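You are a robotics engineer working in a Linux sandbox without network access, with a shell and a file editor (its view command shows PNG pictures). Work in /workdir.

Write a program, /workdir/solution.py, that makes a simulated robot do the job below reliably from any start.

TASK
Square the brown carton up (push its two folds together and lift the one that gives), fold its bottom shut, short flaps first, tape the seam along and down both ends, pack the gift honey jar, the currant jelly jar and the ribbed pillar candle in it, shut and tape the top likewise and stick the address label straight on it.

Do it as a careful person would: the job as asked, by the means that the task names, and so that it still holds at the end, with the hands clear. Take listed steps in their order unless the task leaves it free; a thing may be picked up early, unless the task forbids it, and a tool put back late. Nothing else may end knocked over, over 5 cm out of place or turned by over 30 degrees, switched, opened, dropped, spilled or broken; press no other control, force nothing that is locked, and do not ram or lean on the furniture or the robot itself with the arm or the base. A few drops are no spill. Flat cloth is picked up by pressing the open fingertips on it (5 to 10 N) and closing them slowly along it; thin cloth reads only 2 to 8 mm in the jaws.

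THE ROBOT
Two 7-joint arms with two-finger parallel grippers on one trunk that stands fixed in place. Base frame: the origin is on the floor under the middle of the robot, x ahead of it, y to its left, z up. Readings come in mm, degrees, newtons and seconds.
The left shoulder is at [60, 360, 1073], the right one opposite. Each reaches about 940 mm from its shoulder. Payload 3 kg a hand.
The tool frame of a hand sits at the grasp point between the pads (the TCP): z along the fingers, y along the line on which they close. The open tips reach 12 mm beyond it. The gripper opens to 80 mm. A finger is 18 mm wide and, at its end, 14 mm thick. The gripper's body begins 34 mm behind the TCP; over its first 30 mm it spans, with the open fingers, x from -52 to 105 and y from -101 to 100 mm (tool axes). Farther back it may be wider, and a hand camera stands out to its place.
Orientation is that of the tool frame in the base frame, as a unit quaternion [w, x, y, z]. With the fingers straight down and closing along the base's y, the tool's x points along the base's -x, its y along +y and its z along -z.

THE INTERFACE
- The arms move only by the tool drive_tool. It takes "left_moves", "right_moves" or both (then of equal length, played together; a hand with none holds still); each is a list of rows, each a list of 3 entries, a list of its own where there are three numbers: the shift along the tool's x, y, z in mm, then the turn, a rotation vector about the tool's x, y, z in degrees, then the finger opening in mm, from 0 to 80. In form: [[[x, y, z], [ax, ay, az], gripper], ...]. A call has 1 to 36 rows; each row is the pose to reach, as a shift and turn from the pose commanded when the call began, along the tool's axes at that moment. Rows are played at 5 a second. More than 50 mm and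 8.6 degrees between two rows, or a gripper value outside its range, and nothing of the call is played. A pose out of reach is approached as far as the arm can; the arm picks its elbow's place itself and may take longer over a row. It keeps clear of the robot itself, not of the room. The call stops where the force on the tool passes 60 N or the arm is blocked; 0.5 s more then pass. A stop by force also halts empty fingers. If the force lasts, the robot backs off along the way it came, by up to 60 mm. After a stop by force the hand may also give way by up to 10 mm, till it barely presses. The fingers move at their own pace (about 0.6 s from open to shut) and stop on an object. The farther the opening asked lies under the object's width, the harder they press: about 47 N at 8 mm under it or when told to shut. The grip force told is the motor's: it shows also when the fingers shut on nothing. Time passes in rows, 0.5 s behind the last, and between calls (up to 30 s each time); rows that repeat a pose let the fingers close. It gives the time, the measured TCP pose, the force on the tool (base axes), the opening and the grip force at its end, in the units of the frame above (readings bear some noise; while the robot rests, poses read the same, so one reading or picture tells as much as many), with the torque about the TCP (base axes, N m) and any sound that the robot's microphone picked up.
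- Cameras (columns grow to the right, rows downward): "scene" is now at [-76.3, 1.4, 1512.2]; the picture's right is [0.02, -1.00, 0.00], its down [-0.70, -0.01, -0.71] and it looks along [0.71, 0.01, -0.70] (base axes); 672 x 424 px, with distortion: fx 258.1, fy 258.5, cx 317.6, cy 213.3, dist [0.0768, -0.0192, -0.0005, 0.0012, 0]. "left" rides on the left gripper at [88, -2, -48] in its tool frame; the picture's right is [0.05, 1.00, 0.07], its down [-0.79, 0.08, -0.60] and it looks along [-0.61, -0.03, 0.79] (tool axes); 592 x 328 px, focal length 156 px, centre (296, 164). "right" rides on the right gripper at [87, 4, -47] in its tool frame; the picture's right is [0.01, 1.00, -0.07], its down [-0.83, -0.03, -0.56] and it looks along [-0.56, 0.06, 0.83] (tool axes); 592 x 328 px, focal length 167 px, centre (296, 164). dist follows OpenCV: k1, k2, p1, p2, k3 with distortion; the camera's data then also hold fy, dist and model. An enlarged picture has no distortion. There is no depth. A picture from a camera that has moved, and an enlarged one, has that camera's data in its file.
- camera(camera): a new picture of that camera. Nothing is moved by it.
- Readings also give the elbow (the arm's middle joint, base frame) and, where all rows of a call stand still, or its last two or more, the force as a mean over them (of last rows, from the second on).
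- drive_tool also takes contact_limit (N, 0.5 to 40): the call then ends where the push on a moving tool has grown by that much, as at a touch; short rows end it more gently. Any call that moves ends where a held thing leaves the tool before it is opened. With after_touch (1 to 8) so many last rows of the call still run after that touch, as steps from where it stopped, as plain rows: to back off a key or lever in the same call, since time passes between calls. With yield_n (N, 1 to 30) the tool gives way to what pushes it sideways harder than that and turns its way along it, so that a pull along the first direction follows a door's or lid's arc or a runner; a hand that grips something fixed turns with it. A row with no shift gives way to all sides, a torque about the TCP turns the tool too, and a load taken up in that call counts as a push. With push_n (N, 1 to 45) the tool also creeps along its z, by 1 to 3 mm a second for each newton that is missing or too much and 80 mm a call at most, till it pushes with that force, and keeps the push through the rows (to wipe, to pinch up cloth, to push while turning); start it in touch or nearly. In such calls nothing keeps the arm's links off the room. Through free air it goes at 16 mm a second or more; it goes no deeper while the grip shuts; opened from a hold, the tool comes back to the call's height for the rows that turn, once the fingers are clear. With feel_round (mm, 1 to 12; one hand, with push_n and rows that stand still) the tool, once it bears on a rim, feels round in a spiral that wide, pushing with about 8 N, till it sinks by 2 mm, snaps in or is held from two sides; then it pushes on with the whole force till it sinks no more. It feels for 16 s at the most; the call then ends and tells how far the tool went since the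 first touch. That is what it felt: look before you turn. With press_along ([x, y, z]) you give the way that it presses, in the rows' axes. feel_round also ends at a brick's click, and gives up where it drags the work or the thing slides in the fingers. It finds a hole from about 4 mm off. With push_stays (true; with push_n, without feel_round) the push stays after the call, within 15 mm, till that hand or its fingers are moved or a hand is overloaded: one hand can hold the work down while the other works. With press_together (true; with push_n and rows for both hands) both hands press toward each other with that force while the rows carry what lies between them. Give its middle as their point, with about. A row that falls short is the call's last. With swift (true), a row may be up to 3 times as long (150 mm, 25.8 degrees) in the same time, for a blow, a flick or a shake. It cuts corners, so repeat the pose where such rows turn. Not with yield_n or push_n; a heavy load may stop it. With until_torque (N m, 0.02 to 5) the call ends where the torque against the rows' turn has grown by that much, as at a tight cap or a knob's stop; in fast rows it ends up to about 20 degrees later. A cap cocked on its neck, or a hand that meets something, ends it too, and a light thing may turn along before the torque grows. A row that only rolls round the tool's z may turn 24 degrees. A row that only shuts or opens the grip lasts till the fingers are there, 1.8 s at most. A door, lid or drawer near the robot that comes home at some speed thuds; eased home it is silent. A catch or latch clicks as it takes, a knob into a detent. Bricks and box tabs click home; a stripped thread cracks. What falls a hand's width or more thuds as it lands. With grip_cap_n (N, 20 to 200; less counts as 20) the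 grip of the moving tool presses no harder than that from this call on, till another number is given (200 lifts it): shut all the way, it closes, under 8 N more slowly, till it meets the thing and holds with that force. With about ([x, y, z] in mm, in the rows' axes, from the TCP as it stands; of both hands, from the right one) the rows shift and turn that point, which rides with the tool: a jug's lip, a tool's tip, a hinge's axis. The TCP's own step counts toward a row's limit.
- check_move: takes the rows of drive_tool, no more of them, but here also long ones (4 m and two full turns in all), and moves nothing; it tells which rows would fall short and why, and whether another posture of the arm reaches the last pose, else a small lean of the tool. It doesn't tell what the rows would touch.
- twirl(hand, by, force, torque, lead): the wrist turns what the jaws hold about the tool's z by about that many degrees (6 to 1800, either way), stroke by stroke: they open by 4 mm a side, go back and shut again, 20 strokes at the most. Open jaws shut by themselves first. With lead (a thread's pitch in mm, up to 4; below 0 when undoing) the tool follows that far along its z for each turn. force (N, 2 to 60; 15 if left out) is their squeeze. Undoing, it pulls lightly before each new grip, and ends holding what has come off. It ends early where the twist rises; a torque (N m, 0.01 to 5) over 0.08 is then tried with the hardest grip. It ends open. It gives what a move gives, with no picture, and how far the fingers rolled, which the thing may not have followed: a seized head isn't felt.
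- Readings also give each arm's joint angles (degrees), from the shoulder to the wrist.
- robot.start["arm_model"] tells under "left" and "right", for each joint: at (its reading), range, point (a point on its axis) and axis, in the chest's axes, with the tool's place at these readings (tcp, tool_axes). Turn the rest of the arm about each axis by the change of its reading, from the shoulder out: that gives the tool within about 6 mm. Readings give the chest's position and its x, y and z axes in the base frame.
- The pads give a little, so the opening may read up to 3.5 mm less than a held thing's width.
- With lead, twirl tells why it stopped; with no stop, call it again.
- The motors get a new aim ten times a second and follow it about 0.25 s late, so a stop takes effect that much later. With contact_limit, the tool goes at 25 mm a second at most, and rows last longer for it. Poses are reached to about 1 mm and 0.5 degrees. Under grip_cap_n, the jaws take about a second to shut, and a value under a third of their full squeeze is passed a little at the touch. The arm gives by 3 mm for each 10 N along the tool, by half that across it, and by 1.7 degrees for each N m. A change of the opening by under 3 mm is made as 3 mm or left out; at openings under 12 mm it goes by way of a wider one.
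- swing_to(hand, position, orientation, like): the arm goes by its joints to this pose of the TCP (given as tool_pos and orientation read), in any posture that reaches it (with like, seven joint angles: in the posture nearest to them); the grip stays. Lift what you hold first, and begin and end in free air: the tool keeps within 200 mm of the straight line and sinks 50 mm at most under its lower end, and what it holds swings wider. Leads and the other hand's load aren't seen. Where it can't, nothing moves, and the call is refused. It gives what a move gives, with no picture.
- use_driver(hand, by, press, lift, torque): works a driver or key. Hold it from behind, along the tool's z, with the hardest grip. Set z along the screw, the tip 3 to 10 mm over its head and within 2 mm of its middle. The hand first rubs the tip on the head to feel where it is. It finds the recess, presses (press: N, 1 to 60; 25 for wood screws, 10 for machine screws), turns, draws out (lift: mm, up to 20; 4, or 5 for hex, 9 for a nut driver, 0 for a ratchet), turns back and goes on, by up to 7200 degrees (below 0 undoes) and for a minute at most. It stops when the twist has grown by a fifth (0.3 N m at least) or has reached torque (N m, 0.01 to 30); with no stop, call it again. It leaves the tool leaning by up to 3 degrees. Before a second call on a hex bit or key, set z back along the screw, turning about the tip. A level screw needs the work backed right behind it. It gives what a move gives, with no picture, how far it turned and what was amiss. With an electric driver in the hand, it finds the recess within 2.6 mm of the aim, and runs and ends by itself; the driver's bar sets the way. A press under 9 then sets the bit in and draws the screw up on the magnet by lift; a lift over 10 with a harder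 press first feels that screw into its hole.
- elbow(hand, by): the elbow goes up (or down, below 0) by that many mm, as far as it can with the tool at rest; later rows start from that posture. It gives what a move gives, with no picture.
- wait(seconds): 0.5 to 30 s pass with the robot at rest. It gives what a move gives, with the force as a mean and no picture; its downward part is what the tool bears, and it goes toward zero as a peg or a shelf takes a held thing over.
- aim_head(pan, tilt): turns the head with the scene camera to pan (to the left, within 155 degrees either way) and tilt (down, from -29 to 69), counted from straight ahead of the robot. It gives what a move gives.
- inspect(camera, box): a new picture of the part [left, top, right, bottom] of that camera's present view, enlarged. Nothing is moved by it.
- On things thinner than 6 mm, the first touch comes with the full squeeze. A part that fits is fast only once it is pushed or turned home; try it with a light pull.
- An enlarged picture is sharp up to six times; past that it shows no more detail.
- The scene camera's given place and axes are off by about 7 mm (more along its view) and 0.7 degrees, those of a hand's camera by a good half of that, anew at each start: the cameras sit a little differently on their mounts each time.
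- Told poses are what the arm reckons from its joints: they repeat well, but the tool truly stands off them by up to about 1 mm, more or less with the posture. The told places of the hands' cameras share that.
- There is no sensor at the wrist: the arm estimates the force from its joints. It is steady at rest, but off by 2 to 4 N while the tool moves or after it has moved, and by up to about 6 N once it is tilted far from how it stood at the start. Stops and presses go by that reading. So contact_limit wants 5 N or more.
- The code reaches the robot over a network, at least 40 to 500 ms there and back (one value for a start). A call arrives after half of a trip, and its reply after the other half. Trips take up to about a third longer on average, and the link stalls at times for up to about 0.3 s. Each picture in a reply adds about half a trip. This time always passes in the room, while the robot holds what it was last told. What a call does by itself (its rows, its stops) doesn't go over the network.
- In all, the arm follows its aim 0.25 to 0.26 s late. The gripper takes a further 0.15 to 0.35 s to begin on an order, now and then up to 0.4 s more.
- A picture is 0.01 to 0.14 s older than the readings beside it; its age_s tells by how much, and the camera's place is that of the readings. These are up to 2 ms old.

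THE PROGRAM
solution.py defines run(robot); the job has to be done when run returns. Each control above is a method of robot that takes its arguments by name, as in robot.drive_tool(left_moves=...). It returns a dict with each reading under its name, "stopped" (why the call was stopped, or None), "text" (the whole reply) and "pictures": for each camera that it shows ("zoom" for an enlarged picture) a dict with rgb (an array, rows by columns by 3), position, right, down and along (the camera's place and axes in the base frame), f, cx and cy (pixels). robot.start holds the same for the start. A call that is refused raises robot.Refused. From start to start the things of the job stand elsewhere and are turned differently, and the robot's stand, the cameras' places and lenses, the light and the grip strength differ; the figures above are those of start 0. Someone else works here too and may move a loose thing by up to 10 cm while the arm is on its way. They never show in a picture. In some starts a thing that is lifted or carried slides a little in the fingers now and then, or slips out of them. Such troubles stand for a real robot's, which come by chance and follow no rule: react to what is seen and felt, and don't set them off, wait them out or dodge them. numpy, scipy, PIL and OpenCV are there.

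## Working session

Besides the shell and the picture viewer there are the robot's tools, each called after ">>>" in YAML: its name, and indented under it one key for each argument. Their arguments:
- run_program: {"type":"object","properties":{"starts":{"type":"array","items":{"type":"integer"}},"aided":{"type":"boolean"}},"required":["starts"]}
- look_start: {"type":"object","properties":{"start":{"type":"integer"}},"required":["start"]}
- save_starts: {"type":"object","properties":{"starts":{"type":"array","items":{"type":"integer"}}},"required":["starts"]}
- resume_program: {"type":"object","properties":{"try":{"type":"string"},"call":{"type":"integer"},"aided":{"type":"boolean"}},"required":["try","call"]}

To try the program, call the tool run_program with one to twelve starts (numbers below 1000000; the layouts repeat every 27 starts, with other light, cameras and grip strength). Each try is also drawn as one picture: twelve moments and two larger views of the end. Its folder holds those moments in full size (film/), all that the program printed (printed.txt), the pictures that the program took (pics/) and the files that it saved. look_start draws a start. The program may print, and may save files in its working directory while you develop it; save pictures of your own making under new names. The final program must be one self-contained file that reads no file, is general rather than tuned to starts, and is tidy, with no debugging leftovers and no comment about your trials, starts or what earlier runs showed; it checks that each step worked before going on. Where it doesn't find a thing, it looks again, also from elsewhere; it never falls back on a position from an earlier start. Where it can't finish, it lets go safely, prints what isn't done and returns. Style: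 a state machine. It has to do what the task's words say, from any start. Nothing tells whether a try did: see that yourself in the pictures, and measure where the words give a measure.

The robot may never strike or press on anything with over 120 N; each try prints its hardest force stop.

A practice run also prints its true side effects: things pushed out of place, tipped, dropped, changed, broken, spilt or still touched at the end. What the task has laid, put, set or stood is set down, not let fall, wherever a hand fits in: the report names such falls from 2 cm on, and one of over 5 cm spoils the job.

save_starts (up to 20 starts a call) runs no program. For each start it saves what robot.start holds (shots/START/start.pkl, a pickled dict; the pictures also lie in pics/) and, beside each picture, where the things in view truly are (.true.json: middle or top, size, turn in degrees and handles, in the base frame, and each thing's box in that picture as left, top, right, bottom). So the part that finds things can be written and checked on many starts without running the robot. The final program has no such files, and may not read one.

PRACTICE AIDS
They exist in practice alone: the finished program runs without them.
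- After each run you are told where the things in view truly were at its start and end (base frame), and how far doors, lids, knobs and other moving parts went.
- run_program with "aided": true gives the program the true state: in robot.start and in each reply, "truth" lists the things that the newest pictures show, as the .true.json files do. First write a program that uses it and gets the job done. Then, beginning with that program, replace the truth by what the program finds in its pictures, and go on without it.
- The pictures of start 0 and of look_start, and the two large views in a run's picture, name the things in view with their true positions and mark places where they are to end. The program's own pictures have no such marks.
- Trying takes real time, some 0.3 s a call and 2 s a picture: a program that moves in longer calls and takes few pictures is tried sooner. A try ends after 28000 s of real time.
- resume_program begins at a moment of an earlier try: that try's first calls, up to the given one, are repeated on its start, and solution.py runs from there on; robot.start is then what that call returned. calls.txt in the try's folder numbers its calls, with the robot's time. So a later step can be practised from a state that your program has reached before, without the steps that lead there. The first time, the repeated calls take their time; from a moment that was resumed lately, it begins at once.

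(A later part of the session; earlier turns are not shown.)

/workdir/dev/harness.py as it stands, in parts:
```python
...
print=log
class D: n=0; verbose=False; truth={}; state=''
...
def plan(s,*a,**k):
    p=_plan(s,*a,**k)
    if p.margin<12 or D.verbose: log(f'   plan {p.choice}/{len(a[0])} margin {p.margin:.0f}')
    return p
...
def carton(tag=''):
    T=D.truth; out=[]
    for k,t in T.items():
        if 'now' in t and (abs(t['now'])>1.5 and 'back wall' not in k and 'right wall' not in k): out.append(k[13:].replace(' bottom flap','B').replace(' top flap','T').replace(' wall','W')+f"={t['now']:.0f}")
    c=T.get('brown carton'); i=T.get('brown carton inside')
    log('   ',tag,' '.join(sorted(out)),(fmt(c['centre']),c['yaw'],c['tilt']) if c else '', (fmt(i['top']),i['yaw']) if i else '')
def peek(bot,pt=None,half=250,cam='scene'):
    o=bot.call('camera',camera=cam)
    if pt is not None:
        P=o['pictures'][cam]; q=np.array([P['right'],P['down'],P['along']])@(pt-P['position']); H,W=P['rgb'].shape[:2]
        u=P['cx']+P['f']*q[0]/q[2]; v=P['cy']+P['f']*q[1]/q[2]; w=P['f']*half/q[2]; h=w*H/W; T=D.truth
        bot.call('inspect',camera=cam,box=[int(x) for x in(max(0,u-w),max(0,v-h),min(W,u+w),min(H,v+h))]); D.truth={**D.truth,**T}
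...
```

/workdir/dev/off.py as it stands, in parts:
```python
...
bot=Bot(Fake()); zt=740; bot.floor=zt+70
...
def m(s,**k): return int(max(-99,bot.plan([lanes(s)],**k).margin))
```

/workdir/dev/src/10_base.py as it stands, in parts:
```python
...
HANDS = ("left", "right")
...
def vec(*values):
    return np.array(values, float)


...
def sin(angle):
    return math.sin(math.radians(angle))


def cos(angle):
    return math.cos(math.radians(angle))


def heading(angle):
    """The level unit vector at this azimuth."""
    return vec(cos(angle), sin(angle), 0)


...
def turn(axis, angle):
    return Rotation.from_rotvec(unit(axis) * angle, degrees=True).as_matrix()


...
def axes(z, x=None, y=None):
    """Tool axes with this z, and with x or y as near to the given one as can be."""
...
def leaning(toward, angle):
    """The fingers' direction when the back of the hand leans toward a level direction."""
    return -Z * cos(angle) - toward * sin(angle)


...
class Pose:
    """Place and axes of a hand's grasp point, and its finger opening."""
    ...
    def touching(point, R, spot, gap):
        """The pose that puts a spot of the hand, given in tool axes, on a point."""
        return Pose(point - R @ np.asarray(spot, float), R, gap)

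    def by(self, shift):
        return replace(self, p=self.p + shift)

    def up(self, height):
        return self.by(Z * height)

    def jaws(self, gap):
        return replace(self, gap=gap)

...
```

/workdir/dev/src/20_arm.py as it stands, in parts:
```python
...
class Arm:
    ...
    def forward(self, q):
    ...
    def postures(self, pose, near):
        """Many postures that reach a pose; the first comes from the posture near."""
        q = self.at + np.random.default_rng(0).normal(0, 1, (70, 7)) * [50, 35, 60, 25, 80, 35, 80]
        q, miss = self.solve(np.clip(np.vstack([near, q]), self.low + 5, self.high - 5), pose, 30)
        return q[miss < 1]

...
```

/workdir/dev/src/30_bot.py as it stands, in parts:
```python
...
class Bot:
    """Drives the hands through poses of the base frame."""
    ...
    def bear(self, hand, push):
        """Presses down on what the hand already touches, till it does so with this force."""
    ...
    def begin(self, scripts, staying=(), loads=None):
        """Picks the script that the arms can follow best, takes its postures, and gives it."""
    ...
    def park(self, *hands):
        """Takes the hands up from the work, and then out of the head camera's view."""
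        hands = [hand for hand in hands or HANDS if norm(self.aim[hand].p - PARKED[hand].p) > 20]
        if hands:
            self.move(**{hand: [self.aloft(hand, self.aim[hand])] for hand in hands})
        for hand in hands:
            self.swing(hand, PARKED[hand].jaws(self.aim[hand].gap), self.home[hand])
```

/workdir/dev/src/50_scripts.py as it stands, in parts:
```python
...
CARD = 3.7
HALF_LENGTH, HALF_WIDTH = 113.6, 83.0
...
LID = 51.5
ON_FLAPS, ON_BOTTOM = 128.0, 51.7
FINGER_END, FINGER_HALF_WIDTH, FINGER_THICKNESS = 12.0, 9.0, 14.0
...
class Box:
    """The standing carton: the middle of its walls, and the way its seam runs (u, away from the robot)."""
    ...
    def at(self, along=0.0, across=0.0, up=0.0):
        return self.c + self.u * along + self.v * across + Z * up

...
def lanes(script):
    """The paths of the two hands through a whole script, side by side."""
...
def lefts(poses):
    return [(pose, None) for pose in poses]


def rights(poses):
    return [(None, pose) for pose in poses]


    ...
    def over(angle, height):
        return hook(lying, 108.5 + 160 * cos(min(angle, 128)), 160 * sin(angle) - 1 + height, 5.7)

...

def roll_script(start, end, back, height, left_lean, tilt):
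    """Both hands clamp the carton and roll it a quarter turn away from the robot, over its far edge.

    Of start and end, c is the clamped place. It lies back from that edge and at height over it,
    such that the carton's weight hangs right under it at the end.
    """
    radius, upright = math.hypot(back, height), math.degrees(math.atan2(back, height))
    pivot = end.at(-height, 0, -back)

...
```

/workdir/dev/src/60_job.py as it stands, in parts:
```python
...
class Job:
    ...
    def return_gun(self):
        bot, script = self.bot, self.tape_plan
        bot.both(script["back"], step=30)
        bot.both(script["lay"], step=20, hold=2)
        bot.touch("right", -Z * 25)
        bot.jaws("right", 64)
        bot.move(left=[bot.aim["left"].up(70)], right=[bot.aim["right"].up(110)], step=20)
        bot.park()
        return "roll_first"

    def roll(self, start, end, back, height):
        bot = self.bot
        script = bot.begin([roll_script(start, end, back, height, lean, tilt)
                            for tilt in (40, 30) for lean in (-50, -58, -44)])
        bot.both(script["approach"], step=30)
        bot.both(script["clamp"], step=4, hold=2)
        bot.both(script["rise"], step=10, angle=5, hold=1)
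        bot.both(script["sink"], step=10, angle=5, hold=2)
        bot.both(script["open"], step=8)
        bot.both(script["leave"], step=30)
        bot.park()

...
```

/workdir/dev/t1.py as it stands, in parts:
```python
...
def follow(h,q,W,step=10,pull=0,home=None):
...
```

```bash
cd /workdir/dev; cat b.py harness.py aid.py x.py off.py ld.py last.sh mont.py; find /workdir -name "NOTES*"; ls /workdir
```

```text
#!/usr/bin/env python3
"""b.py [-r run state] [-s stop] [-v st1,st2(=2)] [-n (no aid)] : build the dev solution.py"""
import sys,glob,base64,os,py_compile
a=sys.argv[1:]; saved=''; first=''; stop=''; verb={}; aid=True
while a:
    if a[0]=='-r':
        d=glob.glob('/workdir/runs/%03d_*'%int(a[1]))[0]; f=sorted(glob.glob(f'{d}/st_*{a[2]}.pkl' if not a[2].isdigit() else f'{d}/st_{int(a[2]):04d}_*.pkl'))[-1]
        saved=base64.b64encode(open(f,'rb').read()).decode(); print('resume',os.path.basename(d),'call',int(os.path.basename(f).split('_')[1])); a=a[3:]
    elif a[0]=='-s': stop=a[1]; a=a[2:]
    elif a[0]=='-v': verb={x.split('=')[0]:int((x+'=1').split('=')[1]) for x in a[1].split(',')}; a=a[2:]
    elif a[0]=='-f': first=a[1]; a=a[2:]
    elif a[0]=='-n': aid=False; a=a[1:]
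src=''.join(open(f).read() for f in sorted(glob.glob('/workdir/dev/src/*.py')))+open('/workdir/dev/harness.py').read()
if aid: src+=open('/workdir/dev/aid.py').read()
if os.path.exists('/workdir/dev/x.py'): src+=open('/workdir/dev/x.py').read()
open('/workdir/solution.py','w').write(src+f'SAVED={saved!r}; STOP_AT={stop!r}; START={first!r}; VERBOSE={verb!r}\n'); py_compile.compile('/workdir/solution.py',doraise=True)


# ================= development harness =================
import pickle, base64, traceback, sys, os
np.set_printoptions(suppress=True, precision=0, linewidth=200)
_log=open('log.txt','w')
def log(*a):
    _log.write(' '.join(str(x) for x in a)+'\n'); _log.flush()
print=log
class D: n=0; verbose=False; truth={}; state=''
def fmt(v,k=0): return ','.join(f'{x:.{k}f}' for x in v)
_call=Bot.call
def call(s,name,**k):
    o=_call(s,name,**k); D.n+=1
    if 'truth' in o:
        t=o['truth']; t=t.get('things',t) if isinstance(t,dict) else t
        if name in('camera','inspect','aim_head'): D.truth={x['name']:x for x in t}
    extra=[l[:90] for l in o.get('text','').split('\n') if l.startswith(('heard','the '))]
    if o.get('stopped'): extra.append('STOP '+o['stopped'][10:75])
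    if name=='drive_tool' and (D.verbose or extra):
        f=sys._getframe(1)
        while f.f_code.co_name in('_play','move','go','both','shift','jaws','touch','call'): f=f.f_back
        log(f' [{D.n}] {f.f_code.co_name}:{f.f_lineno-getattr(f.f_code,"co_firstlineno")}',*[f"{h[0]} {fmt(o[h+'_tool_pos'])} F{fmt(o[h+'_force'])} g{o[h+'_finger_gap']:.0f}" for h in HANDS if h+'_moves' in k or D.verbose==2],*extra)
    elif extra: log(f' [{D.n}]',name,*extra)
    return o
Bot.call=call
_plan=Bot.plan
def plan(s,*a,**k):
    p=_plan(s,*a,**k)
    if p.margin<12 or D.verbose: log(f'   plan {p.choice}/{len(a[0])} margin {p.margin:.0f}')
    return p
Bot.plan=plan
def carton(tag=''):
    T=D.truth; out=[]
    for k,t in T.items():
        if 'now' in t and (abs(t['now'])>1.5 and 'back wall' not in k and 'right wall' not in k): out.append(k[13:].replace(' bottom flap','B').replace(' top flap','T').replace(' wall','W')+f"={t['now']:.0f}")
    c=T.get('brown carton'); i=T.get('brown carton inside')
    log('   ',tag,' '.join(sorted(out)),(fmt(c['centre']),c['yaw'],c['tilt']) if c else '', (fmt(i['top']),i['yaw']) if i else '')
def peek(bot,pt=None,half=250,cam='scene'):
    o=bot.call('camera',camera=cam)
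    if pt is not None:
        P=o['pictures'][cam]; q=np.array([P['right'],P['down'],P['along']])@(pt-P['position']); H,W=P['rgb'].shape[:2]
        u=P['cx']+P['f']*q[0]/q[2]; v=P['cy']+P['f']*q[1]/q[2]; w=P['f']*half/q[2]; h=w*H/W; T=D.truth
        bot.call('inspect',camera=cam,box=[int(x) for x in(max(0,u-w),max(0,v-h),min(W,u+w),min(H,v+h))]); D.truth={**D.truth,**T}
def corner_truth():
    T=D.truth; return T['brown carton left wall']['now'] if 'brown carton left wall' in T else T['brown carton right wall']['now'] if 'brown carton right wall' in T else 88
def run(robot):
    if SAVED:
        job,D.n,state=load(robot); state=START or state
    else: job=Job(robot); state='survey'
    try:
        while state not in('done',STOP_AT):
            save(job,state); D.verbose=VERBOSE.get(state,0); D.state=state
            log(f'== {state} @{D.n} t={job.bot.now["clock"]:.0f}')
            state=job.step(state) if hasattr(job,'step') else getattr(job,state)()
        save(job,state); log(f'== {state} @{D.n} t={job.bot.now["clock"]:.0f}')
    except Exception:
        log(traceback.format_exc()[-500:]); log(job.bot.joints('left'),job.bot.joints('right'))
    peek(job.bot,getattr(job,'box',Box(vec(670,-170,850),0)).c,330); carton('end')
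import io
class Pk(pickle.Pickler):
    def persistent_id(s,o):
        if o is s.robot: return 'robot'
        if isinstance(o,type) and globals().get(o.__name__) is o and o.__module__==Job.__module__: return o.__name__
class Up(pickle.Unpickler):
    def persistent_load(s,k): return s.robot if k=='robot' else globals()[k]
def save(job,state):
    now=job.bot.now; job.bot.now={k:v for k,v in now.items() if k not in('pictures','truth','text')}
    with open(f'st_{D.n:04d}_{state}.pkl','wb') as f:
        p=Pk(f); p.robot=job.bot.robot; p.dump((job,D.n,state))
    job.bot.now=now
def load(robot):
    u=Up(io.BytesIO(base64.b64decode(SAVED))); u.robot=robot; return u.load()
def _flat(s):
    peek(s.bot); c=D.truth['brown carton inside']; b=Box(vec(*c['top']),c['yaw']); p=b.at(0,42); p[2]=c['top'][2]-83; return Box(p,c['yaw'])
def _lying(s,guess):
    b=_flat(s); carton('lying'); b.c[2]=guess.c[2]; return b,corner_truth()
def _standing(s,guess):
    peek(s.bot,guess.c,280); carton('stand'); T=D.truth; th=corner_truth()
    if 'brown carton inside' in T: c=T['brown carton inside']; p=vec(*c['top'])
    else: c=T['brown carton']; p=vec(*c['centre'])+81.5*heading(c['yaw']+90)
    p=p+heading(c['yaw'])*163*cos(th)/2; p[2]=guess.c[2]
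    return Box(p,guess.yaw+wrap(c['yaw']-guess.yaw,180))
def _gun(s):
    t=dict(centre=[791,-439,759],yaw=8,foot_top_z=[730])
    G=turn(Z,t['yaw']); p=vec(*t['centre'])+G@GUN_GRASP; p[2]=t['foot_top_z'][0]+28; log('   gun',t['centre'],t['yaw'])
    return Pose(p,G@GUN_TO_TOOL,0)
Eyes.flat=_flat; Eyes.lying=_lying; Eyes.standing=_standing; Eyes.gun=_gun
_both=Bot.both
def both(s,*a,**k):
    r=_both(s,*a,**k)
    if D.state.startswith('roll') and k.get('hold'): peek(s,vec(665,-150,850),330); carton()
    return r
Bot.both=both
"""offline: the program's own planner on a fake robot"""
import glob,pickle,sys,time,itertools,warnings
exec(''.join(open(f).read() for f in sorted(glob.glob('/workdir/dev/src/*.py'))))
np.set_printoptions(suppress=True,precision=0,linewidth=200)
class Fake:
    Refused=KeyError
    def __init__(s,n=9): s.start=pickle.load(open(f'/workdir/shots/{n}/start.pkl','rb'))
bot=Bot(Fake()); zt=740; bot.floor=zt+70
SIDES=list(itertools.product((1,-1),repeat=2))
def each(scripts,**k): return [int(bot.plan([lanes(s)],**k).margin) if bot.plan([lanes(s)],**k).margin>-1e9 else -999 for s in scripts]
def m(s,**k): return int(max(-99,bot.plan([lanes(s)],**k).margin))
from off import *
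import io,glob
class Up(pickle.Unpickler):
    def persistent_load(s,k): return Fake() if k=='robot' else globals()[k]
def load(run,state):
    f=sorted(glob.glob(f'/workdir/runs/{run:03d}_*/st_*{state}.pkl'))[-1]; return Up(open(f,'rb')).load()[0]
#!/bin/bash
d=$(ls -d /workdir/runs/* | sort -t/ -k4 -n | tail -1); cat $d/log.txt
#!/usr/bin/env python3
"""mont.py [-c cols] [-w width] files/ids... -> /tmp/m.png (ids are picture numbers in the latest run)"""
import sys,glob,os
from PIL import Image,ImageDraw
a=sys.argv[1:]; cols=2; w=672; run=sorted(glob.glob('/workdir/runs/*'),key=lambda s:int(os.path.basename(s).split('_')[0]))[-1]; out='/tmp/m.png'
while a and a[0].startswith('-'):
    if a[0]=='-c': cols=int(a[1])
    if a[0]=='-w': w=int(a[1])
    if a[0]=='-o': out=a[1]
    if a[0]=='-r': run=glob.glob('/workdir/runs/%03d_*'%int(a[1]))[0]
    a=a[2:]
fs=[]
allp=sorted(glob.glob(run+'/pics/*.png'),key=lambda s:int(os.path.basename(s).split('_')[0]))
for x in a:
    if x=='all': fs+=[f for f in allp if not os.path.basename(f).startswith('000')]
    elif x.startswith('last'): fs+=allp[-int(x[4:]):]
    elif x.isdigit(): fs+=sorted(glob.glob(run+'/pics/%03d_*.png'%int(x)))
    elif os.path.exists(x): fs.append(x)
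    else: fs+=sorted(glob.glob(run+'/'+x))
ims=[]
for f in fs:
    im=Image.open(f).convert('RGB'); im=im.resize((w,int(im.height*w/im.width)),Image.LANCZOS)
    d=ImageDraw.Draw(im); t=os.path.basename(f)[:-4]; d.rectangle([0,0,6*len(t)+4,11],fill='black'); d.text((2,0),t,fill='yellow'); ims.append(im)
rows=[ims[i:i+cols] for i in range(0,len(ims),cols)]
M=Image.new('RGB',(w*min(cols,len(ims)),sum(max(i.height for i in r) for r in rows))); y=0
for r in rows:
    for k,i in enumerate(r): M.paste(i,(k*w,y))
    y+=max(i.height for i in r)
M.save(out); print(run,M.size,[os.path.basename(f) for f in fs])
__pycache__
dev
log.txt
pics
runs
shots
solution.py
start0
```

```bash
cd /workdir; cat runs/051_start9/log.txt; python dev/mont.py -r 51 -c 3 -w 520 'pics/*zoom.png'
```

```text
== roll_first @134 t=305
    stand  ('633,-226,859', -23.0, 90) ('664,-151,901', -23.0)
   plan 0/6 margin 18
 [137] swing:3 l 380,500,1150 F1,1,-1 g0
 [139] swing:3 r 381,-500,1150 F-1,-0,0 g0
 [141] roll:4 l 640,-7,847 F-0,-1,-0 g0 r 545,-234,848 F1,-1,0 g0
 [142] roll:5 l 630,-29,847 F4,8,-1 g0 r 555,-211,847 F-4,-10,-1 g0
     backB=90 frontB=90 leftB=90 leftW=88 rightB=90 ('633,-225,859', -23.0, 90) ('664,-150,901', -23.0)
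 [145] roll:6 l 594,-37,961 F2,8,-1 g0 r 561,-230,961 F-3,-10,-1 g0
     backB=90 frontB=90 leftB=90 leftW=88 rightB=90 ('623,-225,889', -10.0, 91) ('650,-147,928', -10.0)
 [148] roll:7 l 706,-63,925 F-0,-1,-1 g0 r 675,-246,926 F0,-1,1 g0
     backB=90 frontB=90 leftB=90 leftW=88 rightB=90 ('722,-240,859', -10.0, 90) ('736,-160,901', -10.0)
 [151] roll:8 l 712,-33,925 F0,0,-1 g0 r 670,-276,926 F0,0,1 g0
 [152] roll:9 l 716,-13,1035 F0,-0,-1 g0 r 666,-295,1036 F1,-1,-1 g0
 [153] park:4 l 564,73,1061 F0,-0,-1 g0 r 636,-299,1062 F-0,-1,2 g0
== roll_second @155 t=346
   plan 0/6 margin 15
 [158] roll:4 l 691,-29,845 F1,-0,-1 g0 r 649,-272,845 F-1,-2,0 g0
 [159] roll:5 l 687,-54,844 F3,8,0 g0 r 653,-248,844 F-2,-10,0 g0
     backB=90 frontB=90 leftB=90 leftW=88 rightB=90 ('722,-243,859', -10.0, 90) ('736,-162,901', -10.0)
 [162] roll:6 l 602,-14,877 F3,7,-2 g0 r 523,-192,876 F-2,-10,2 g0
     backB=90 frontB=90 leftB=90 leftW=88 rightB=90 ('625,-221,864', -25.0, 90) ('661,-148,906', -25.0)
 [165] roll:7 l 706,-61,820 F3,7,3 g0 r 627,-240,815 F-4,-10,2 g0
     backB=90 frontB=90 leftB=90 leftW=88 rightB=90 ('726,-268,859', -25.0, 90) ('761,-194,901', -25.0)
 [168] roll:8 l 715,-37,817 F1,0,-1 g0 r 616,-262,816 F-0,-1,0 g0
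 [169] roll:9 l 723,-20,926 F1,-0,-2 g0 r 607,-281,926 F0,-1,0 g0
 [170] park:4 l 565,71,1061 F-1,0,-1 g0 r 607,-280,1061 F0,-2,2 g0
== spread @172 t=384
    stand  ('726,-268,859', -25.0, 90) ('760,-194,901', -25.0)
   plan 2/3 margin -35
ent call last):
  File "solution.py", line 991, in run
    state=job.step(state) if hasattr(job,'step') else getattr(job,state)()
                                                      ~~~~~~~~~~~~~~~~~~^^
  File "solution.py", line 826, in spread
    script = bot.begin([spread_script(box, aside, pitch) for aside, pitch in ((0, 0), (-40, 0), (-40, 15))])
  File "solution.py", line 399, in begin
    raise Trouble("the arms cannot reach the work")
<run_path>.Trouble: the arms cannot reach the work

[-20. -38.  -3. 143.  -2.  76. -22.] [  5. -42. -22. 142. -15.  78.  -9.]
    end  ('726,-268,859', -25.0, 90) ('760,-194,901', -25.0)
/workdir/runs/051_start9 (1560, 978) ['173_zoom.png', '182_zoom.png', '185_zoom.png', '188_zoom.png', '200_zoom.png', '203_zoom.png', '206_zoom.png', '213_zoom.png', '215_zoom.png']
```

View /tmp/m.png

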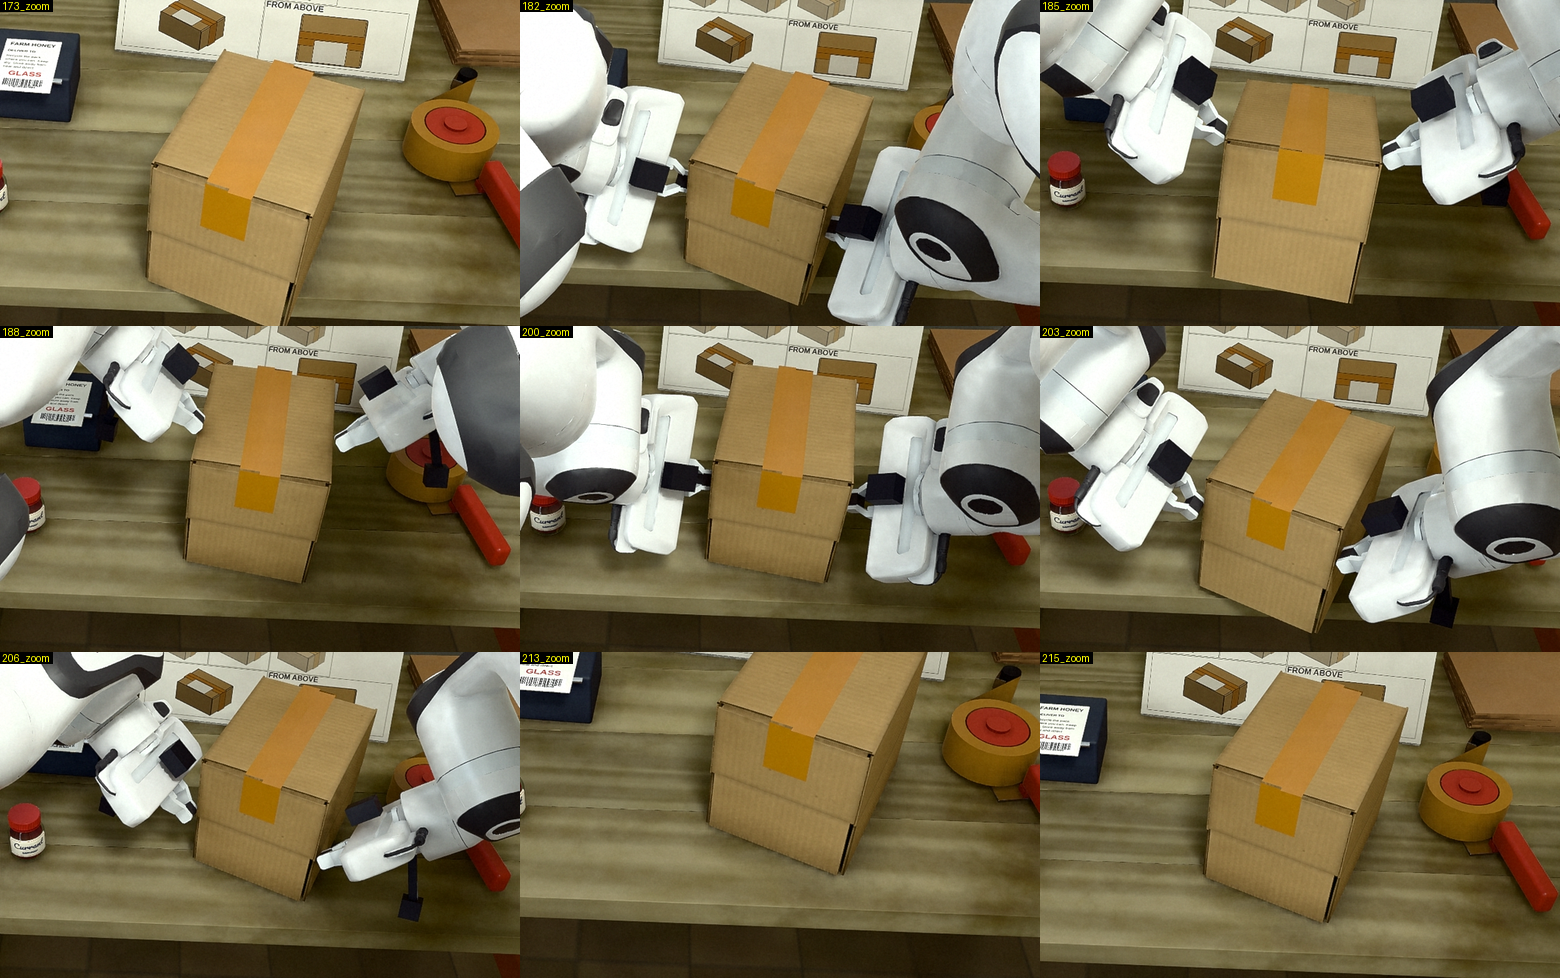

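```bash
cd /workdir/dev
python - <<'E'
import re
p='src/50_scripts.py'; s=open(p).read()
i=s.index('def roll_script')
open('old_roll.py','w').write(s[i:])
s=s[:i]+'''def flip_script(box, goal, sense, tilt):
    """The right hand pinches the end of the near flap that the carton stands on, and rolls the carton over.

    Its inner finger has to push the long flap beside it inward, so the left hand holds the carton down.
    """
    table = box.c[2] - ON_FLAPS
    grasp = Pose(box.at(CARD / 2 - HALF_LENGTH, -70, 44 - ON_FLAPS), axes(box.v * cos(15) - Z * sin(15), x=Z), 0)
    end = Pose(goal.at(HALF_LENGTH - CARD / 2, -70, ON_FLAPS - 44), axes(goal.v * cos(tilt) - Z * sin(tilt), x=-Z), 0)
    corners = np.array([box.at(a * HALF_LENGTH, b * HALF_WIDTH, up) - grasp.p
                        for a in (-1, 1) for b in (-1, 1) for up in (-ON_FLAPS, LID)]) @ grasp.R

    def rolled(share, lift=30.0):
        v, dip = heading(box.yaw + (goal.yaw - box.yaw) * share + 90), 15 + (tilt - 15) * share
        R = axes(v * cos(dip) - Z * sin(dip), x=Z) @ turn(Z, sense * 180 * share)
        around = corners @ R.T
        p = box.c + (goal.c - box.c) * share - around.mean(0)
        p[2] = table + max(lift - around[:, 2].min(), np.interp(share, [0, 0.3], [70, 175]))
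        return Pose(p, R, 0)

    brace = Pose.touching(box.at(-70, 35, LID), axes(leaning(box.v, 20), x=box.v), (FINGER_HALF_WIDTH, 0, FINGER_END), 50)
    return {"approach": [(brace.up(40), grasp.by(Z * 120 - box.v * 70).jaws(24)),
                         (brace.up(6), grasp.by(-box.v * 42).jaws(24))],
            "brace": lefts([brace.up(-3)]),
            "reach": rights([grasp.jaws(24)]),
            "clear": lefts([brace.up(40), brace.up(130).by(box.v * 190 - box.u * 60)]),
            "roll": rights([rolled(share) for share in np.linspace(0, 1, 13)]),
            "set down": rights([end.up(25), end]),
            "leave": rights([end.by(-goal.v * 55).jaws(24), end.by(Z * 90 - goal.v * 80).jaws(24)])}
'''
open(p,'w').write(s)
E
cat > t3.py <<'E'
from off import *
print(bot.arms['right'].low,bot.arms['right'].high)
bot.floor=zt+20
for sense in (1,-1):
  for tilt in (0,8):
    row=[]
    for x,y in ((665,-150),(640,-110),(665,-230),(690,-150)):
        b=Box(vec(x,y,zt+ON_FLAPS),-24); g=Box(vec(x,y,zt+ON_BOTTOM),-24)
        s=flip_script(b,g,sense,tilt); L=lanes(s)
        p=bot.plan([{'right':L['right']}])
        row.append((m(s),int(max(-99,p.margin))))
    print(sense,tilt,row)
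    tr,_=bot.arms['right'].follow(p.postures['right'][None],p.paths['right'],bot.floor); print(tr[0,[0,3,10,14,20]])
E
python t3.py
```

```text
[-164.  -99. -164.    6. -164.  -33. -209.] [164.  99. 164. 174. 164. 179. 119.]
1 0 [(-99, -99), (-32, -32), (-99, -99), (-99, -99)]
[[-79.  96. 104. 131. 120. -32. -25.]
 [-74.  99.  73. 113. 135. -24. -74.]
 [-66.  87.  82. 119. 164. -13. -35.]
 [-58.  89.  91.  99. 164. -26.  30.]
 [-33.  99. 103.  38. 164. -33.  79.]]
1 8 [(-99, -99), (-32, -32), (-99, -99), (-99, -99)]
[[ 101.  -70.  -99.  124. -164.  -24. -101.]
 [ 112.  -97. -123.  109. -164.  -21. -132.]
 [ 115.  -80. -112.  125. -131.  -13. -100.]
 [ 132.  -55. -124.  106. -112.  -33.  -33.]
 [ 153.  -91. -133.   36. -140.  -33.   67.]]
-1 0 [(21, 21), (17, 17), (22, 22), (22, 22)]
[[  22.   -8.  -24.  149.   96.   62.   40.]
 [  20.   37.  -19.  136.  117.   81.   13.]
 [  24.   28.  -25.  129.  112.   79.  -16.]
 [  20.   43.  -29.  105.  115.   87.  -65.]
 [  20.   52.  -33.   99.  123.   96. -139.]]
-1 8 [(21, 21), (17, 17), (22, 22), (22, 22)]
[[  22.   -8.  -24.  149.   96.   62.   40.]
 [  20.   37.  -19.  136.  117.   81.   13.]
 [  24.   27.  -26.  129.  111.   77.  -16.]
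 [  21.   41.  -29.  106.  111.   83.  -64.]
 [  22.   49.  -34.  100.  117.   89. -137.]]
```

```bash
cd /workdir/dev; python - <<'E'
p='src/60_job.py'; s=open(p).read()
i=s.index('    def roll(self')
s=s[:i].replace('"roll_first"','"pinch_flap"')+'''    def pinch_flap(self):
        bot = self.bot
        box = self.eyes.standing(self.box)
        self.box = Box(self.spot + Z * ON_BOTTOM, -24)
        self.script = script = bot.begin([flip_script(box, self.box, -1, 4)])
        bot.both(script["approach"], step=30)
        bot.both(script["brace"], step=4, hold=2)
        bot.bear("left", 30)
        bot.both(script["reach"], step=5, hold=2)
        bot.jaws("right", 0, grip_cap_n=25)
        return "turn_over"

    def turn_over(self):
        bot, script = self.bot, self.script
        bot.both(script["clear"], step=25, hold=1)
        bot.both(script["roll"], step=20, hold=1)
        bot.both(script["set down"], step=8, hold=2)
        bot.jaws("right", 24)
        bot.both(script["leave"], step=12, hold=1)
        bot.park()
        self.bottom_done = True
        return "spread"
'''
open(p,'w').write(s)
E
cat > x.py <<'E'
_both=Bot.both
def both(s,*a,**k):
    r=_both(s,*a,**k)
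    if D.state in('pinch_flap','turn_over') and k.get('hold'): peek(s,vec(640,-170,850),330); carton()
    return r
Bot.both=both
E
python b.py -r 48 done -f pinch_flap -s spread -v pinch_flap=2,turn_over
```

```text
resume 048_start9 call 134
```

>>> resume_program:
  try: "048_start9"
  call: 134
  aided: true

```text
start 9: the program ran to its end; ended at 360 s after 35 calls; force stops 0; side effects: none; picture: runs/052_start9/film.png
truly, at the start (base frame, mm): gift honey jar middle [807.0, 313.0, 765.0], turned -30.0 degrees; brown carton inside top [646.0, -42.0, 814.0], turned -86.0 degrees; currant jelly jar middle [709.0, 159.0, 765.0], turned -72.0 degrees; ribbed pillar candle middle [638.0, 315.0, 760.0], turned -141.0 degrees; address label middle [903.0, 125.0, 805.0], turned -94.0 degrees; brown carton front bottom flap middle [599.0, -45.0, 732.0], turned to 0.0 degrees (shut 90.0, open 0.0); brown carton left bottom flap middle [601.0, -15.0, 739.0], turned to 0.0 degrees (shut 90.0, open 0.0); brown carton back bottom flap middle [611.0, -205.0, 741.0], turned to 0.0 degrees (shut 90.0, open 0.0); brown carton left wall middle [686.0, -9.0, 739.0], turned to 2.0 degrees (shut 90.0, open 0.0); brown carton back wall middle [699.0, -198.0, 741.0], turned to 178.0 degrees (shut 90.0, open 0.0); brown carton left top flap middle [770.0, -3.0, 739.0], turned to 0.0 degrees (shut 90.0, open 0.0); brown carton front top flap middle [776.0, -32.0, 732.0], turned to 0.0 degrees (shut 90.0, open 0.0); brown carton back top flap middle [788.0, -192.0, 741.0], turned to 0.0 degrees (shut 90.0, open 0.0); parcel string ball middle [789.0, 449.0, 760.0], turned -117.0 degrees
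truly, at the end (base frame, mm): brown carton middle [676.0, -205.0, 859.0], turned -22.0 degrees; gift honey jar middle [807.0, 313.0, 765.0], turned -30.0 degrees; brown carton inside top [706.0, -129.0, 901.0], turned -22.0 degrees; currant jelly jar middle [709.0, 159.0, 765.0], turned -72.0 degrees; ribbed pillar candle middle [638.0, 315.0, 760.0], turned -141.0 degrees; address label middle [903.0, 125.0, 805.0], turned -94.0 degrees
truly, parts that move: brown carton front bottom flap turns from 90 (shut) to 0 (open) degrees: 0 at the start, 0 to 90.2 on the way, 90.2 at the end; brown carton left bottom flap turns from 90 (shut) to 0 (open) degrees: 0 at the start, 0 to 90 on the way, 90 at the end; brown carton back bottom flap turns from 90 (shut) to 0 (open) degrees: 0 at the start, 0 to 90.3 on the way, 90.3 at the end; brown carton left wall turns from 90 (shut) to 0 (open) degrees: 2 at the start, 2 to 87.8 on the way, 87.7 at the end; brown carton back wall turns from 90 (shut) to 0 (open) degrees: 178 at the start, 92.2 to 178 on the way, 92.3 at the end; brown carton left top flap turns from 90 (shut) to 0 (open) degrees: 0 at the start, 0 to 0.8 on the way, 0.8 at the end; brown carton front top flap turns from 90 (shut) to 0 (open) degrees: 0 at the start, 0 to 16 on the way, 3.1 at the end; brown carton back top flap turns from 90 (shut) to 0 (open) degrees: 0 at the start, 0 to 6.2 on the way, 1.4 at the end
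```

```bash
cd /workdir/dev; ./last.sh; python mont.py -c 3 -w 520 'pics/*zoom.png'
```

```text
== pinch_flap @134 t=305
    stand  ('633,-226,859', -23.0, 90) ('664,-151,901', -23.0)
   plan 0/1 margin 22
 [138] swing:3 l 508,-9,1062 F0,1,-1 g50 r 380,-500,1150 F0,-0,0 g24
 [140] pinch_flap:5 l 615,-95,931 F-1,-0,-2 g50 r 520,-211,775 F0,-1,0 g24
 [141] pinch_flap:6 l 615,-95,924 F-0,0,2 g50 r 520,-211,775 F0,-1,0 g24
     backB=90 frontB=90 leftB=90 leftW=88 rightB=90 ('633,-226,859', -23.0, 90) ('664,-151,901', -23.0)
 [144] bear:6 l 616,-96,923 F-3,2,13 g50 r 520,-211,775 F0,-1,0 g24
 [145] bear:6 l 616,-96,923 F-3,1,22 g50 r 520,-211,775 F0,-1,0 g24
 [146] bear:6 l 616,-96,923 F-4,2,27 g50 r 520,-211,775 F0,-1,0 g24
 [147] pinch_flap:8 l 623,-87,923 F7,16,26 g50 r 532,-187,776 F-15,-29,5 g24
     backB=90 backT=6 frontB=90 frontT=3 leftB=90 leftW=88 rightB=90 ('639,-218,859', -24.0, 90) ('671,-143,901', -24.0)
 [150] pinch_flap:9 l 621,-92,922 F5,10,24 g50 r 535,-180,774 F-4,-16,-1 g0
== turn_over @150 t=328
 [151] turn_over:2 l 633,103,1055 F1,-1,-1 g50
     backB=90 frontB=90 frontT=3 leftB=90 leftW=88 rightB=90 ('631,-208,859', -34.0, 90) ('677,-140,901', -34.0)
 [154] turn_over:3 r 758,-249,931 F-1,-3,0 g0
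 [155] turn_over:3 r 747,-241,940 F1,-0,0 g0
     backB=90 frontB=90 frontT=3 leftB=90 leftW=88 rightB=90 ('676,-205,859', -22.0, 90) ('706,-129,901', -22.0)
 [158] turn_over:4 r 739,-258,867 F-0,-2,1 g0
     backB=90 frontB=90 frontT=3 leftB=90 leftW=88 rightB=90 ('676,-205,859', -22.0, 90) ('706,-129,901', -22.0)
 [161] turn_over:5 r 739,-258,867 F-0,-1,1 g24
 [162] turn_over:6 r 706,-331,958 F0,-0,-1 g24
     backB=90 frontB=90 frontT=3 leftB=90 leftW=88 rightB=90 ('676,-205,859', -22.0, 90) ('706,-129,901', -22.0)
 [165] park:4 l 589,124,1061 F1,1,-2 g50 r 640,-335,1061 F0,-2,-1 g24
== spread @167 t=360
    end  ('676,-205,859', -22.0, 90) ('706,-129,901', -22.0)
/workdir/runs/052_start9 (1560, 978) ['173_zoom.png', '180_zoom.png', '186_zoom.png', '190_zoom.png', '194_zoom.png', '197_zoom.png', '201_zoom.png', '206_zoom.png']
```

View /tmp/m.png

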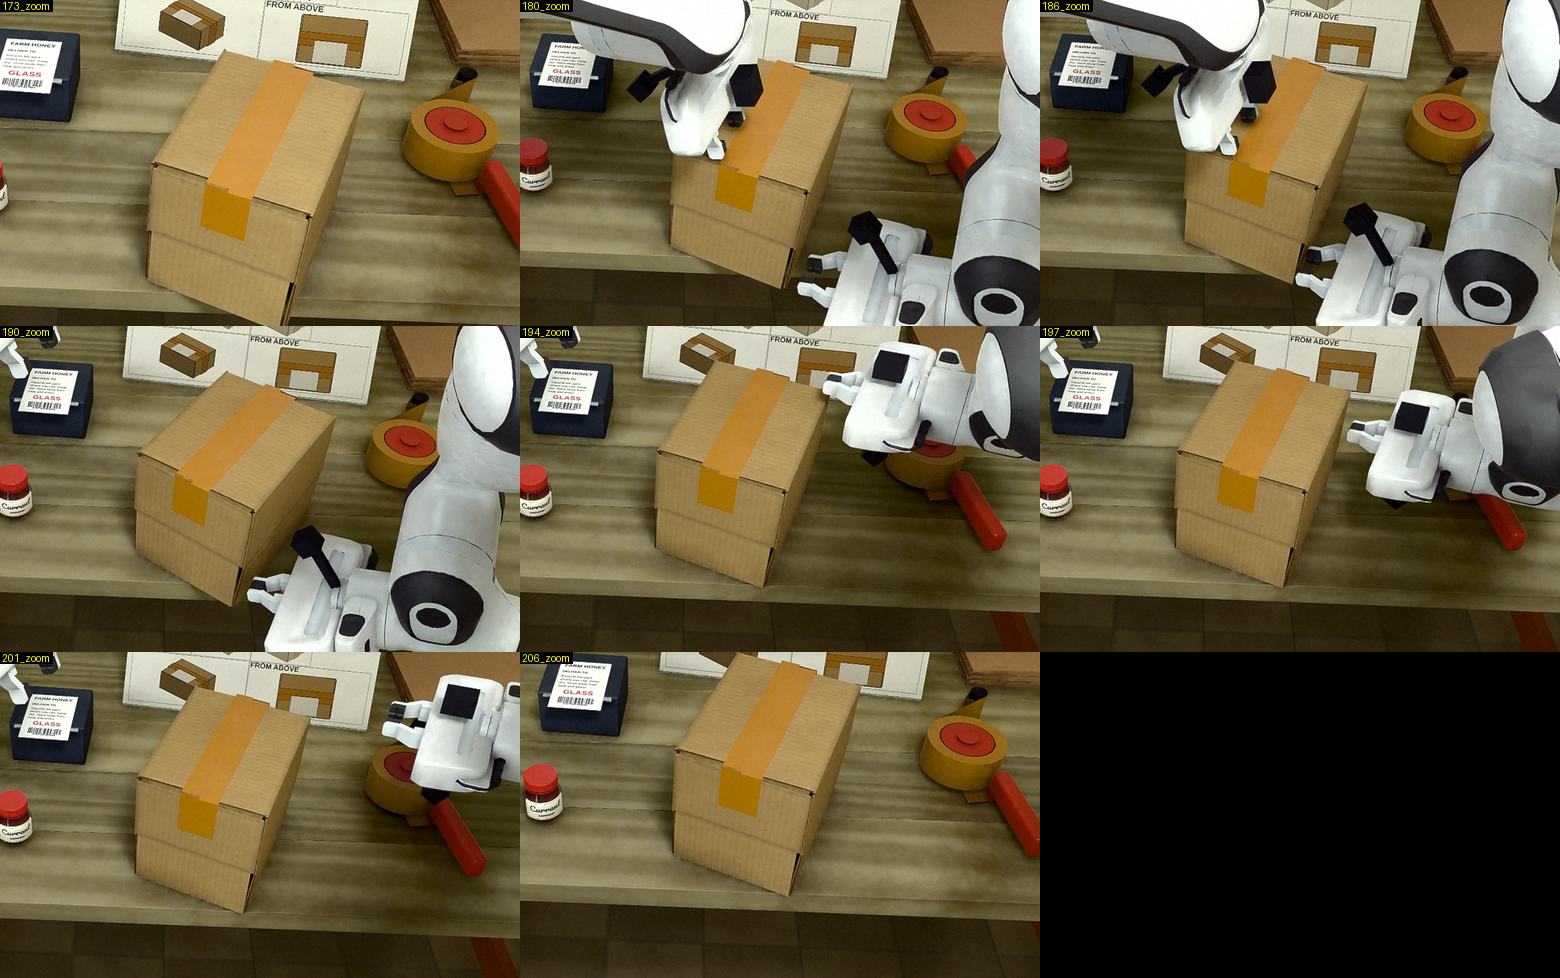

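```bash
cd /workdir/dev; python - <<'E'
p='src/50_scripts.py'; s=open(p).read()
i=s.index('def flip_script')
s=s[:i]+'''def flip_path(box, goal, side, sense, tilt, dip0=16):
    table = box.c[2] - ON_FLAPS
    along, across = 9 - HALF_LENGTH, side * (HALF_WIDTH - CARD / 2)
    grasp = Pose(box.at(along, across, 44 - ON_FLAPS), axes(box.u * cos(dip0) - Z * sin(dip0), x=Z), 0)
    end = Pose(goal.at(along, -across, ON_FLAPS - 44), axes(goal.u * cos(tilt) - Z * sin(tilt), x=-Z), 0)
    corners = np.array([box.at(a * HALF_LENGTH, b * HALF_WIDTH, up) - grasp.p
                        for a in (-1, 1) for b in (-1, 1) for up in (-ON_FLAPS, LID)]) @ grasp.R

    def rolled(share, lift=30.0):
        u, dip = heading(box.yaw + (goal.yaw - box.yaw) * share), dip0 + (tilt - dip0) * share
        R = axes(u * cos(dip) - Z * sin(dip), x=Z) @ turn(Z, sense * 180 * share)
        around = corners @ R.T
        p = box.c + (goal.c - box.c) * share - around.mean(0)
        p[2] = table + max(lift - around[:, 2].min(), np.interp(share, [0, 0.3], [70, 175]))
        return Pose(p, R, 0)
    return [grasp.by(Z * 120 - box.u * 50).jaws(24),grasp.by(-box.u * 32).jaws(24),grasp]+[rolled(share) for share in np.linspace(0, 1, 13)]+[end,end.by(-goal.u*35)]
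'''
open(p,'w').write(s)
E
cat > t3.py <<'E'
from off import *
bot.floor=zt+20
for hand in HANDS:
 for side in (1,-1):
  for sense in (1,-1):
    row=[]
    for yaw,gy in ((-24,-24),(-35,-35),(-50,-50)) if hand=='left' else ((-24,-24),(0,0),(20,20)):
      for x,y in ((665,-150),(665,-230)):
        b=Box(vec(x,y,zt+ON_FLAPS),yaw); g=Box(vec(x,y,zt+ON_BOTTOM),gy)
        P=flip_path(b,g,side,sense,8)
        p=bot.plan([{hand:P}]); p0=bot.plan([{hand:P[:3]}])
        row.append((int(max(-99,p0.margin)),int(max(-99,p.margin))))
    print(hand,side,sense,row)
E
python t3.py
```

```text
left 1 1 [(5, 0), (15, -12), (-99, -99), (-93, -93), (16, -44), (7, -89)]
left 1 -1 [(5, -35), (15, -13), (-99, -99), (-93, -93), (16, -75), (7, -99)]
left -1 1 [(22, 0), (19, 9), (6, -99), (13, -64), (-92, -92), (-99, -99)]
left -1 -1 [(22, -92), (19, -61), (6, -99), (13, -99), (-92, -99), (-99, -99)]
right 1 1 [(22, -33), (22, -59), (22, -99), (20, -99), (-9, -99), (-99, -99)]
right 1 -1 [(22, 3), (22, 10), (22, 2), (20, -54), (-9, -86), (-99, -99)]
right -1 1 [(22, -8), (15, -12), (10, -50), (-30, -99), (1, -79), (16, -76)]
right -1 -1 [(22, -36), (15, 0), (10, 2), (-30, -64), (1, -99), (16, -84)]
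```

```bash
cd /workdir/dev; cat > t3.py <<'E'
from off import *
bot.floor=zt+20
for hand,side,sense in (('left',-1,1),('right',1,-1),('right',-1,-1),('right',-1,1)):
    for x,y in ((665,-150),):
        b=Box(vec(x,y,zt+ON_FLAPS),-24); g=Box(vec(x,y,zt+ON_BOTTOM),-24)
        P=flip_path(b,g,side,sense,8)
        p=bot.plan([{hand:P}]); A=bot.arms[hand]
        tr,_=A.follow(p.postures[hand][None],p.paths[hand],bot.floor); q=tr[0,[0,3,7,10,13,17,18]]; pts=A.forward(q)[2]
        print(hand,side,sense,p.margin); print(np.c_[q,pts[:,3],pts[:,5]])
E
python t3.py
```

```text
left -1 1 0.30564016383473813
[[  55.    0.    1.  138. -130.   41.  -32.  107.  291. 1389.  286.   28. 1159.]
 [  53.   49.    1.  102. -142.   50.  -19.  236.  126. 1217.  387.  -84.  921.]
 [  58.   31.  -12.  116. -147.   44.  -58.  195.  172. 1303.  404.  -19. 1031.]
 [  62.   28.  -23.  120. -158.   43.  -91.  190.  183. 1315.  433.   35. 1044.]
 [  70.   30.  -35.  119. -164.   42. -128.  179.  171. 1311.  452.   52. 1056.]
 [  82.   43.  -42.  120. -156.   48. -165.  151.  111. 1264.  417.   24.  989.]
 [  86.   39.  -43.  127. -155.   51. -166.  135.  119. 1281.  385.   40.  989.]]
right 1 -1 3.341454513153707
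[[  75.    9.  -25.  129.  -88.   65.  -45.  126. -248. 1372.  344.  -11. 1147.]
 [  66.   49.  -24.  109.  -91.   53.  -23.  206. -109. 1222.  427.    7.  919.]
 [  72.   26.  -31.  131.  -99.   56.  -69.  161. -179. 1325.  385.  -58. 1026.]
 [  75.   17.  -37.  143. -108.   60. -109.  149. -223. 1356.  361. -125. 1040.]
 [  77.   12.  -43.  148. -114.   62. -153.  143. -252. 1369.  357. -161. 1052.]
 [  78.   28.  -38.  142. -107.   61. -190.  152. -171. 1323.  354. -117.  991.]
 [  81.   25.  -36.  145. -103.   64. -190.  137. -174. 1330.  322. -103.  990.]]
right -1 -1 -36.0717085671349
[[  86.  -15.  -42.  152. -102.   72.  -42.  114. -385. 1394.  302. -141. 1150.]
 [  77.   43.  -38.  134. -106.   48.   -1.  168. -114. 1259.  376. -113.  926.]
 [  90.   17.  -58.  146. -113.   52.  -61.  131. -226. 1362.  369. -165. 1056.]
 [  95.   13.  -63.  142. -109.   53. -116.  124. -246. 1372.  387. -148. 1097.]
 [  98.   15.  -64.  131.  -99.   53. -174.  116. -235. 1369.  408.  -90. 1150.]
 [  87.   48.  -45.  115.  -84.   49. -206.  132.  -90. 1242.  409.   10.  983.]
 [  91.   46.  -44.  118.  -81.   52. -207.  114.  -91. 1251.  377.   24.  982.]]
right -1 1 -8.462971849926825
[[ -59.   44.  107.  154. -116.  100.  -50.  230. -493. 1318.  296. -148. 1142.]
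 [ -20.   54.   51.  140. -139.  101.  -28.  350. -400. 1217.  357. -148.  915.]
 [ -27.   55.   70.  137. -134.  106.    2.  341. -414. 1229.  367.  -90. 1010.]
 [ -19.   68.   72.  124. -143.  112.   36.  371. -386. 1169.  396.  -29. 1008.]
 [ -18.   78.   76.  118. -155.  116.   70.  382. -382. 1119.  417.   -7. 1007.]
 [ -20.   85.   71.  122. -164.  121.  117.  384. -395. 1073.  388.  -24.  944.]
 [ -18.   86.   72.  124. -164.  125.  118.  386. -381. 1069.  357.   -9.  945.]]
```

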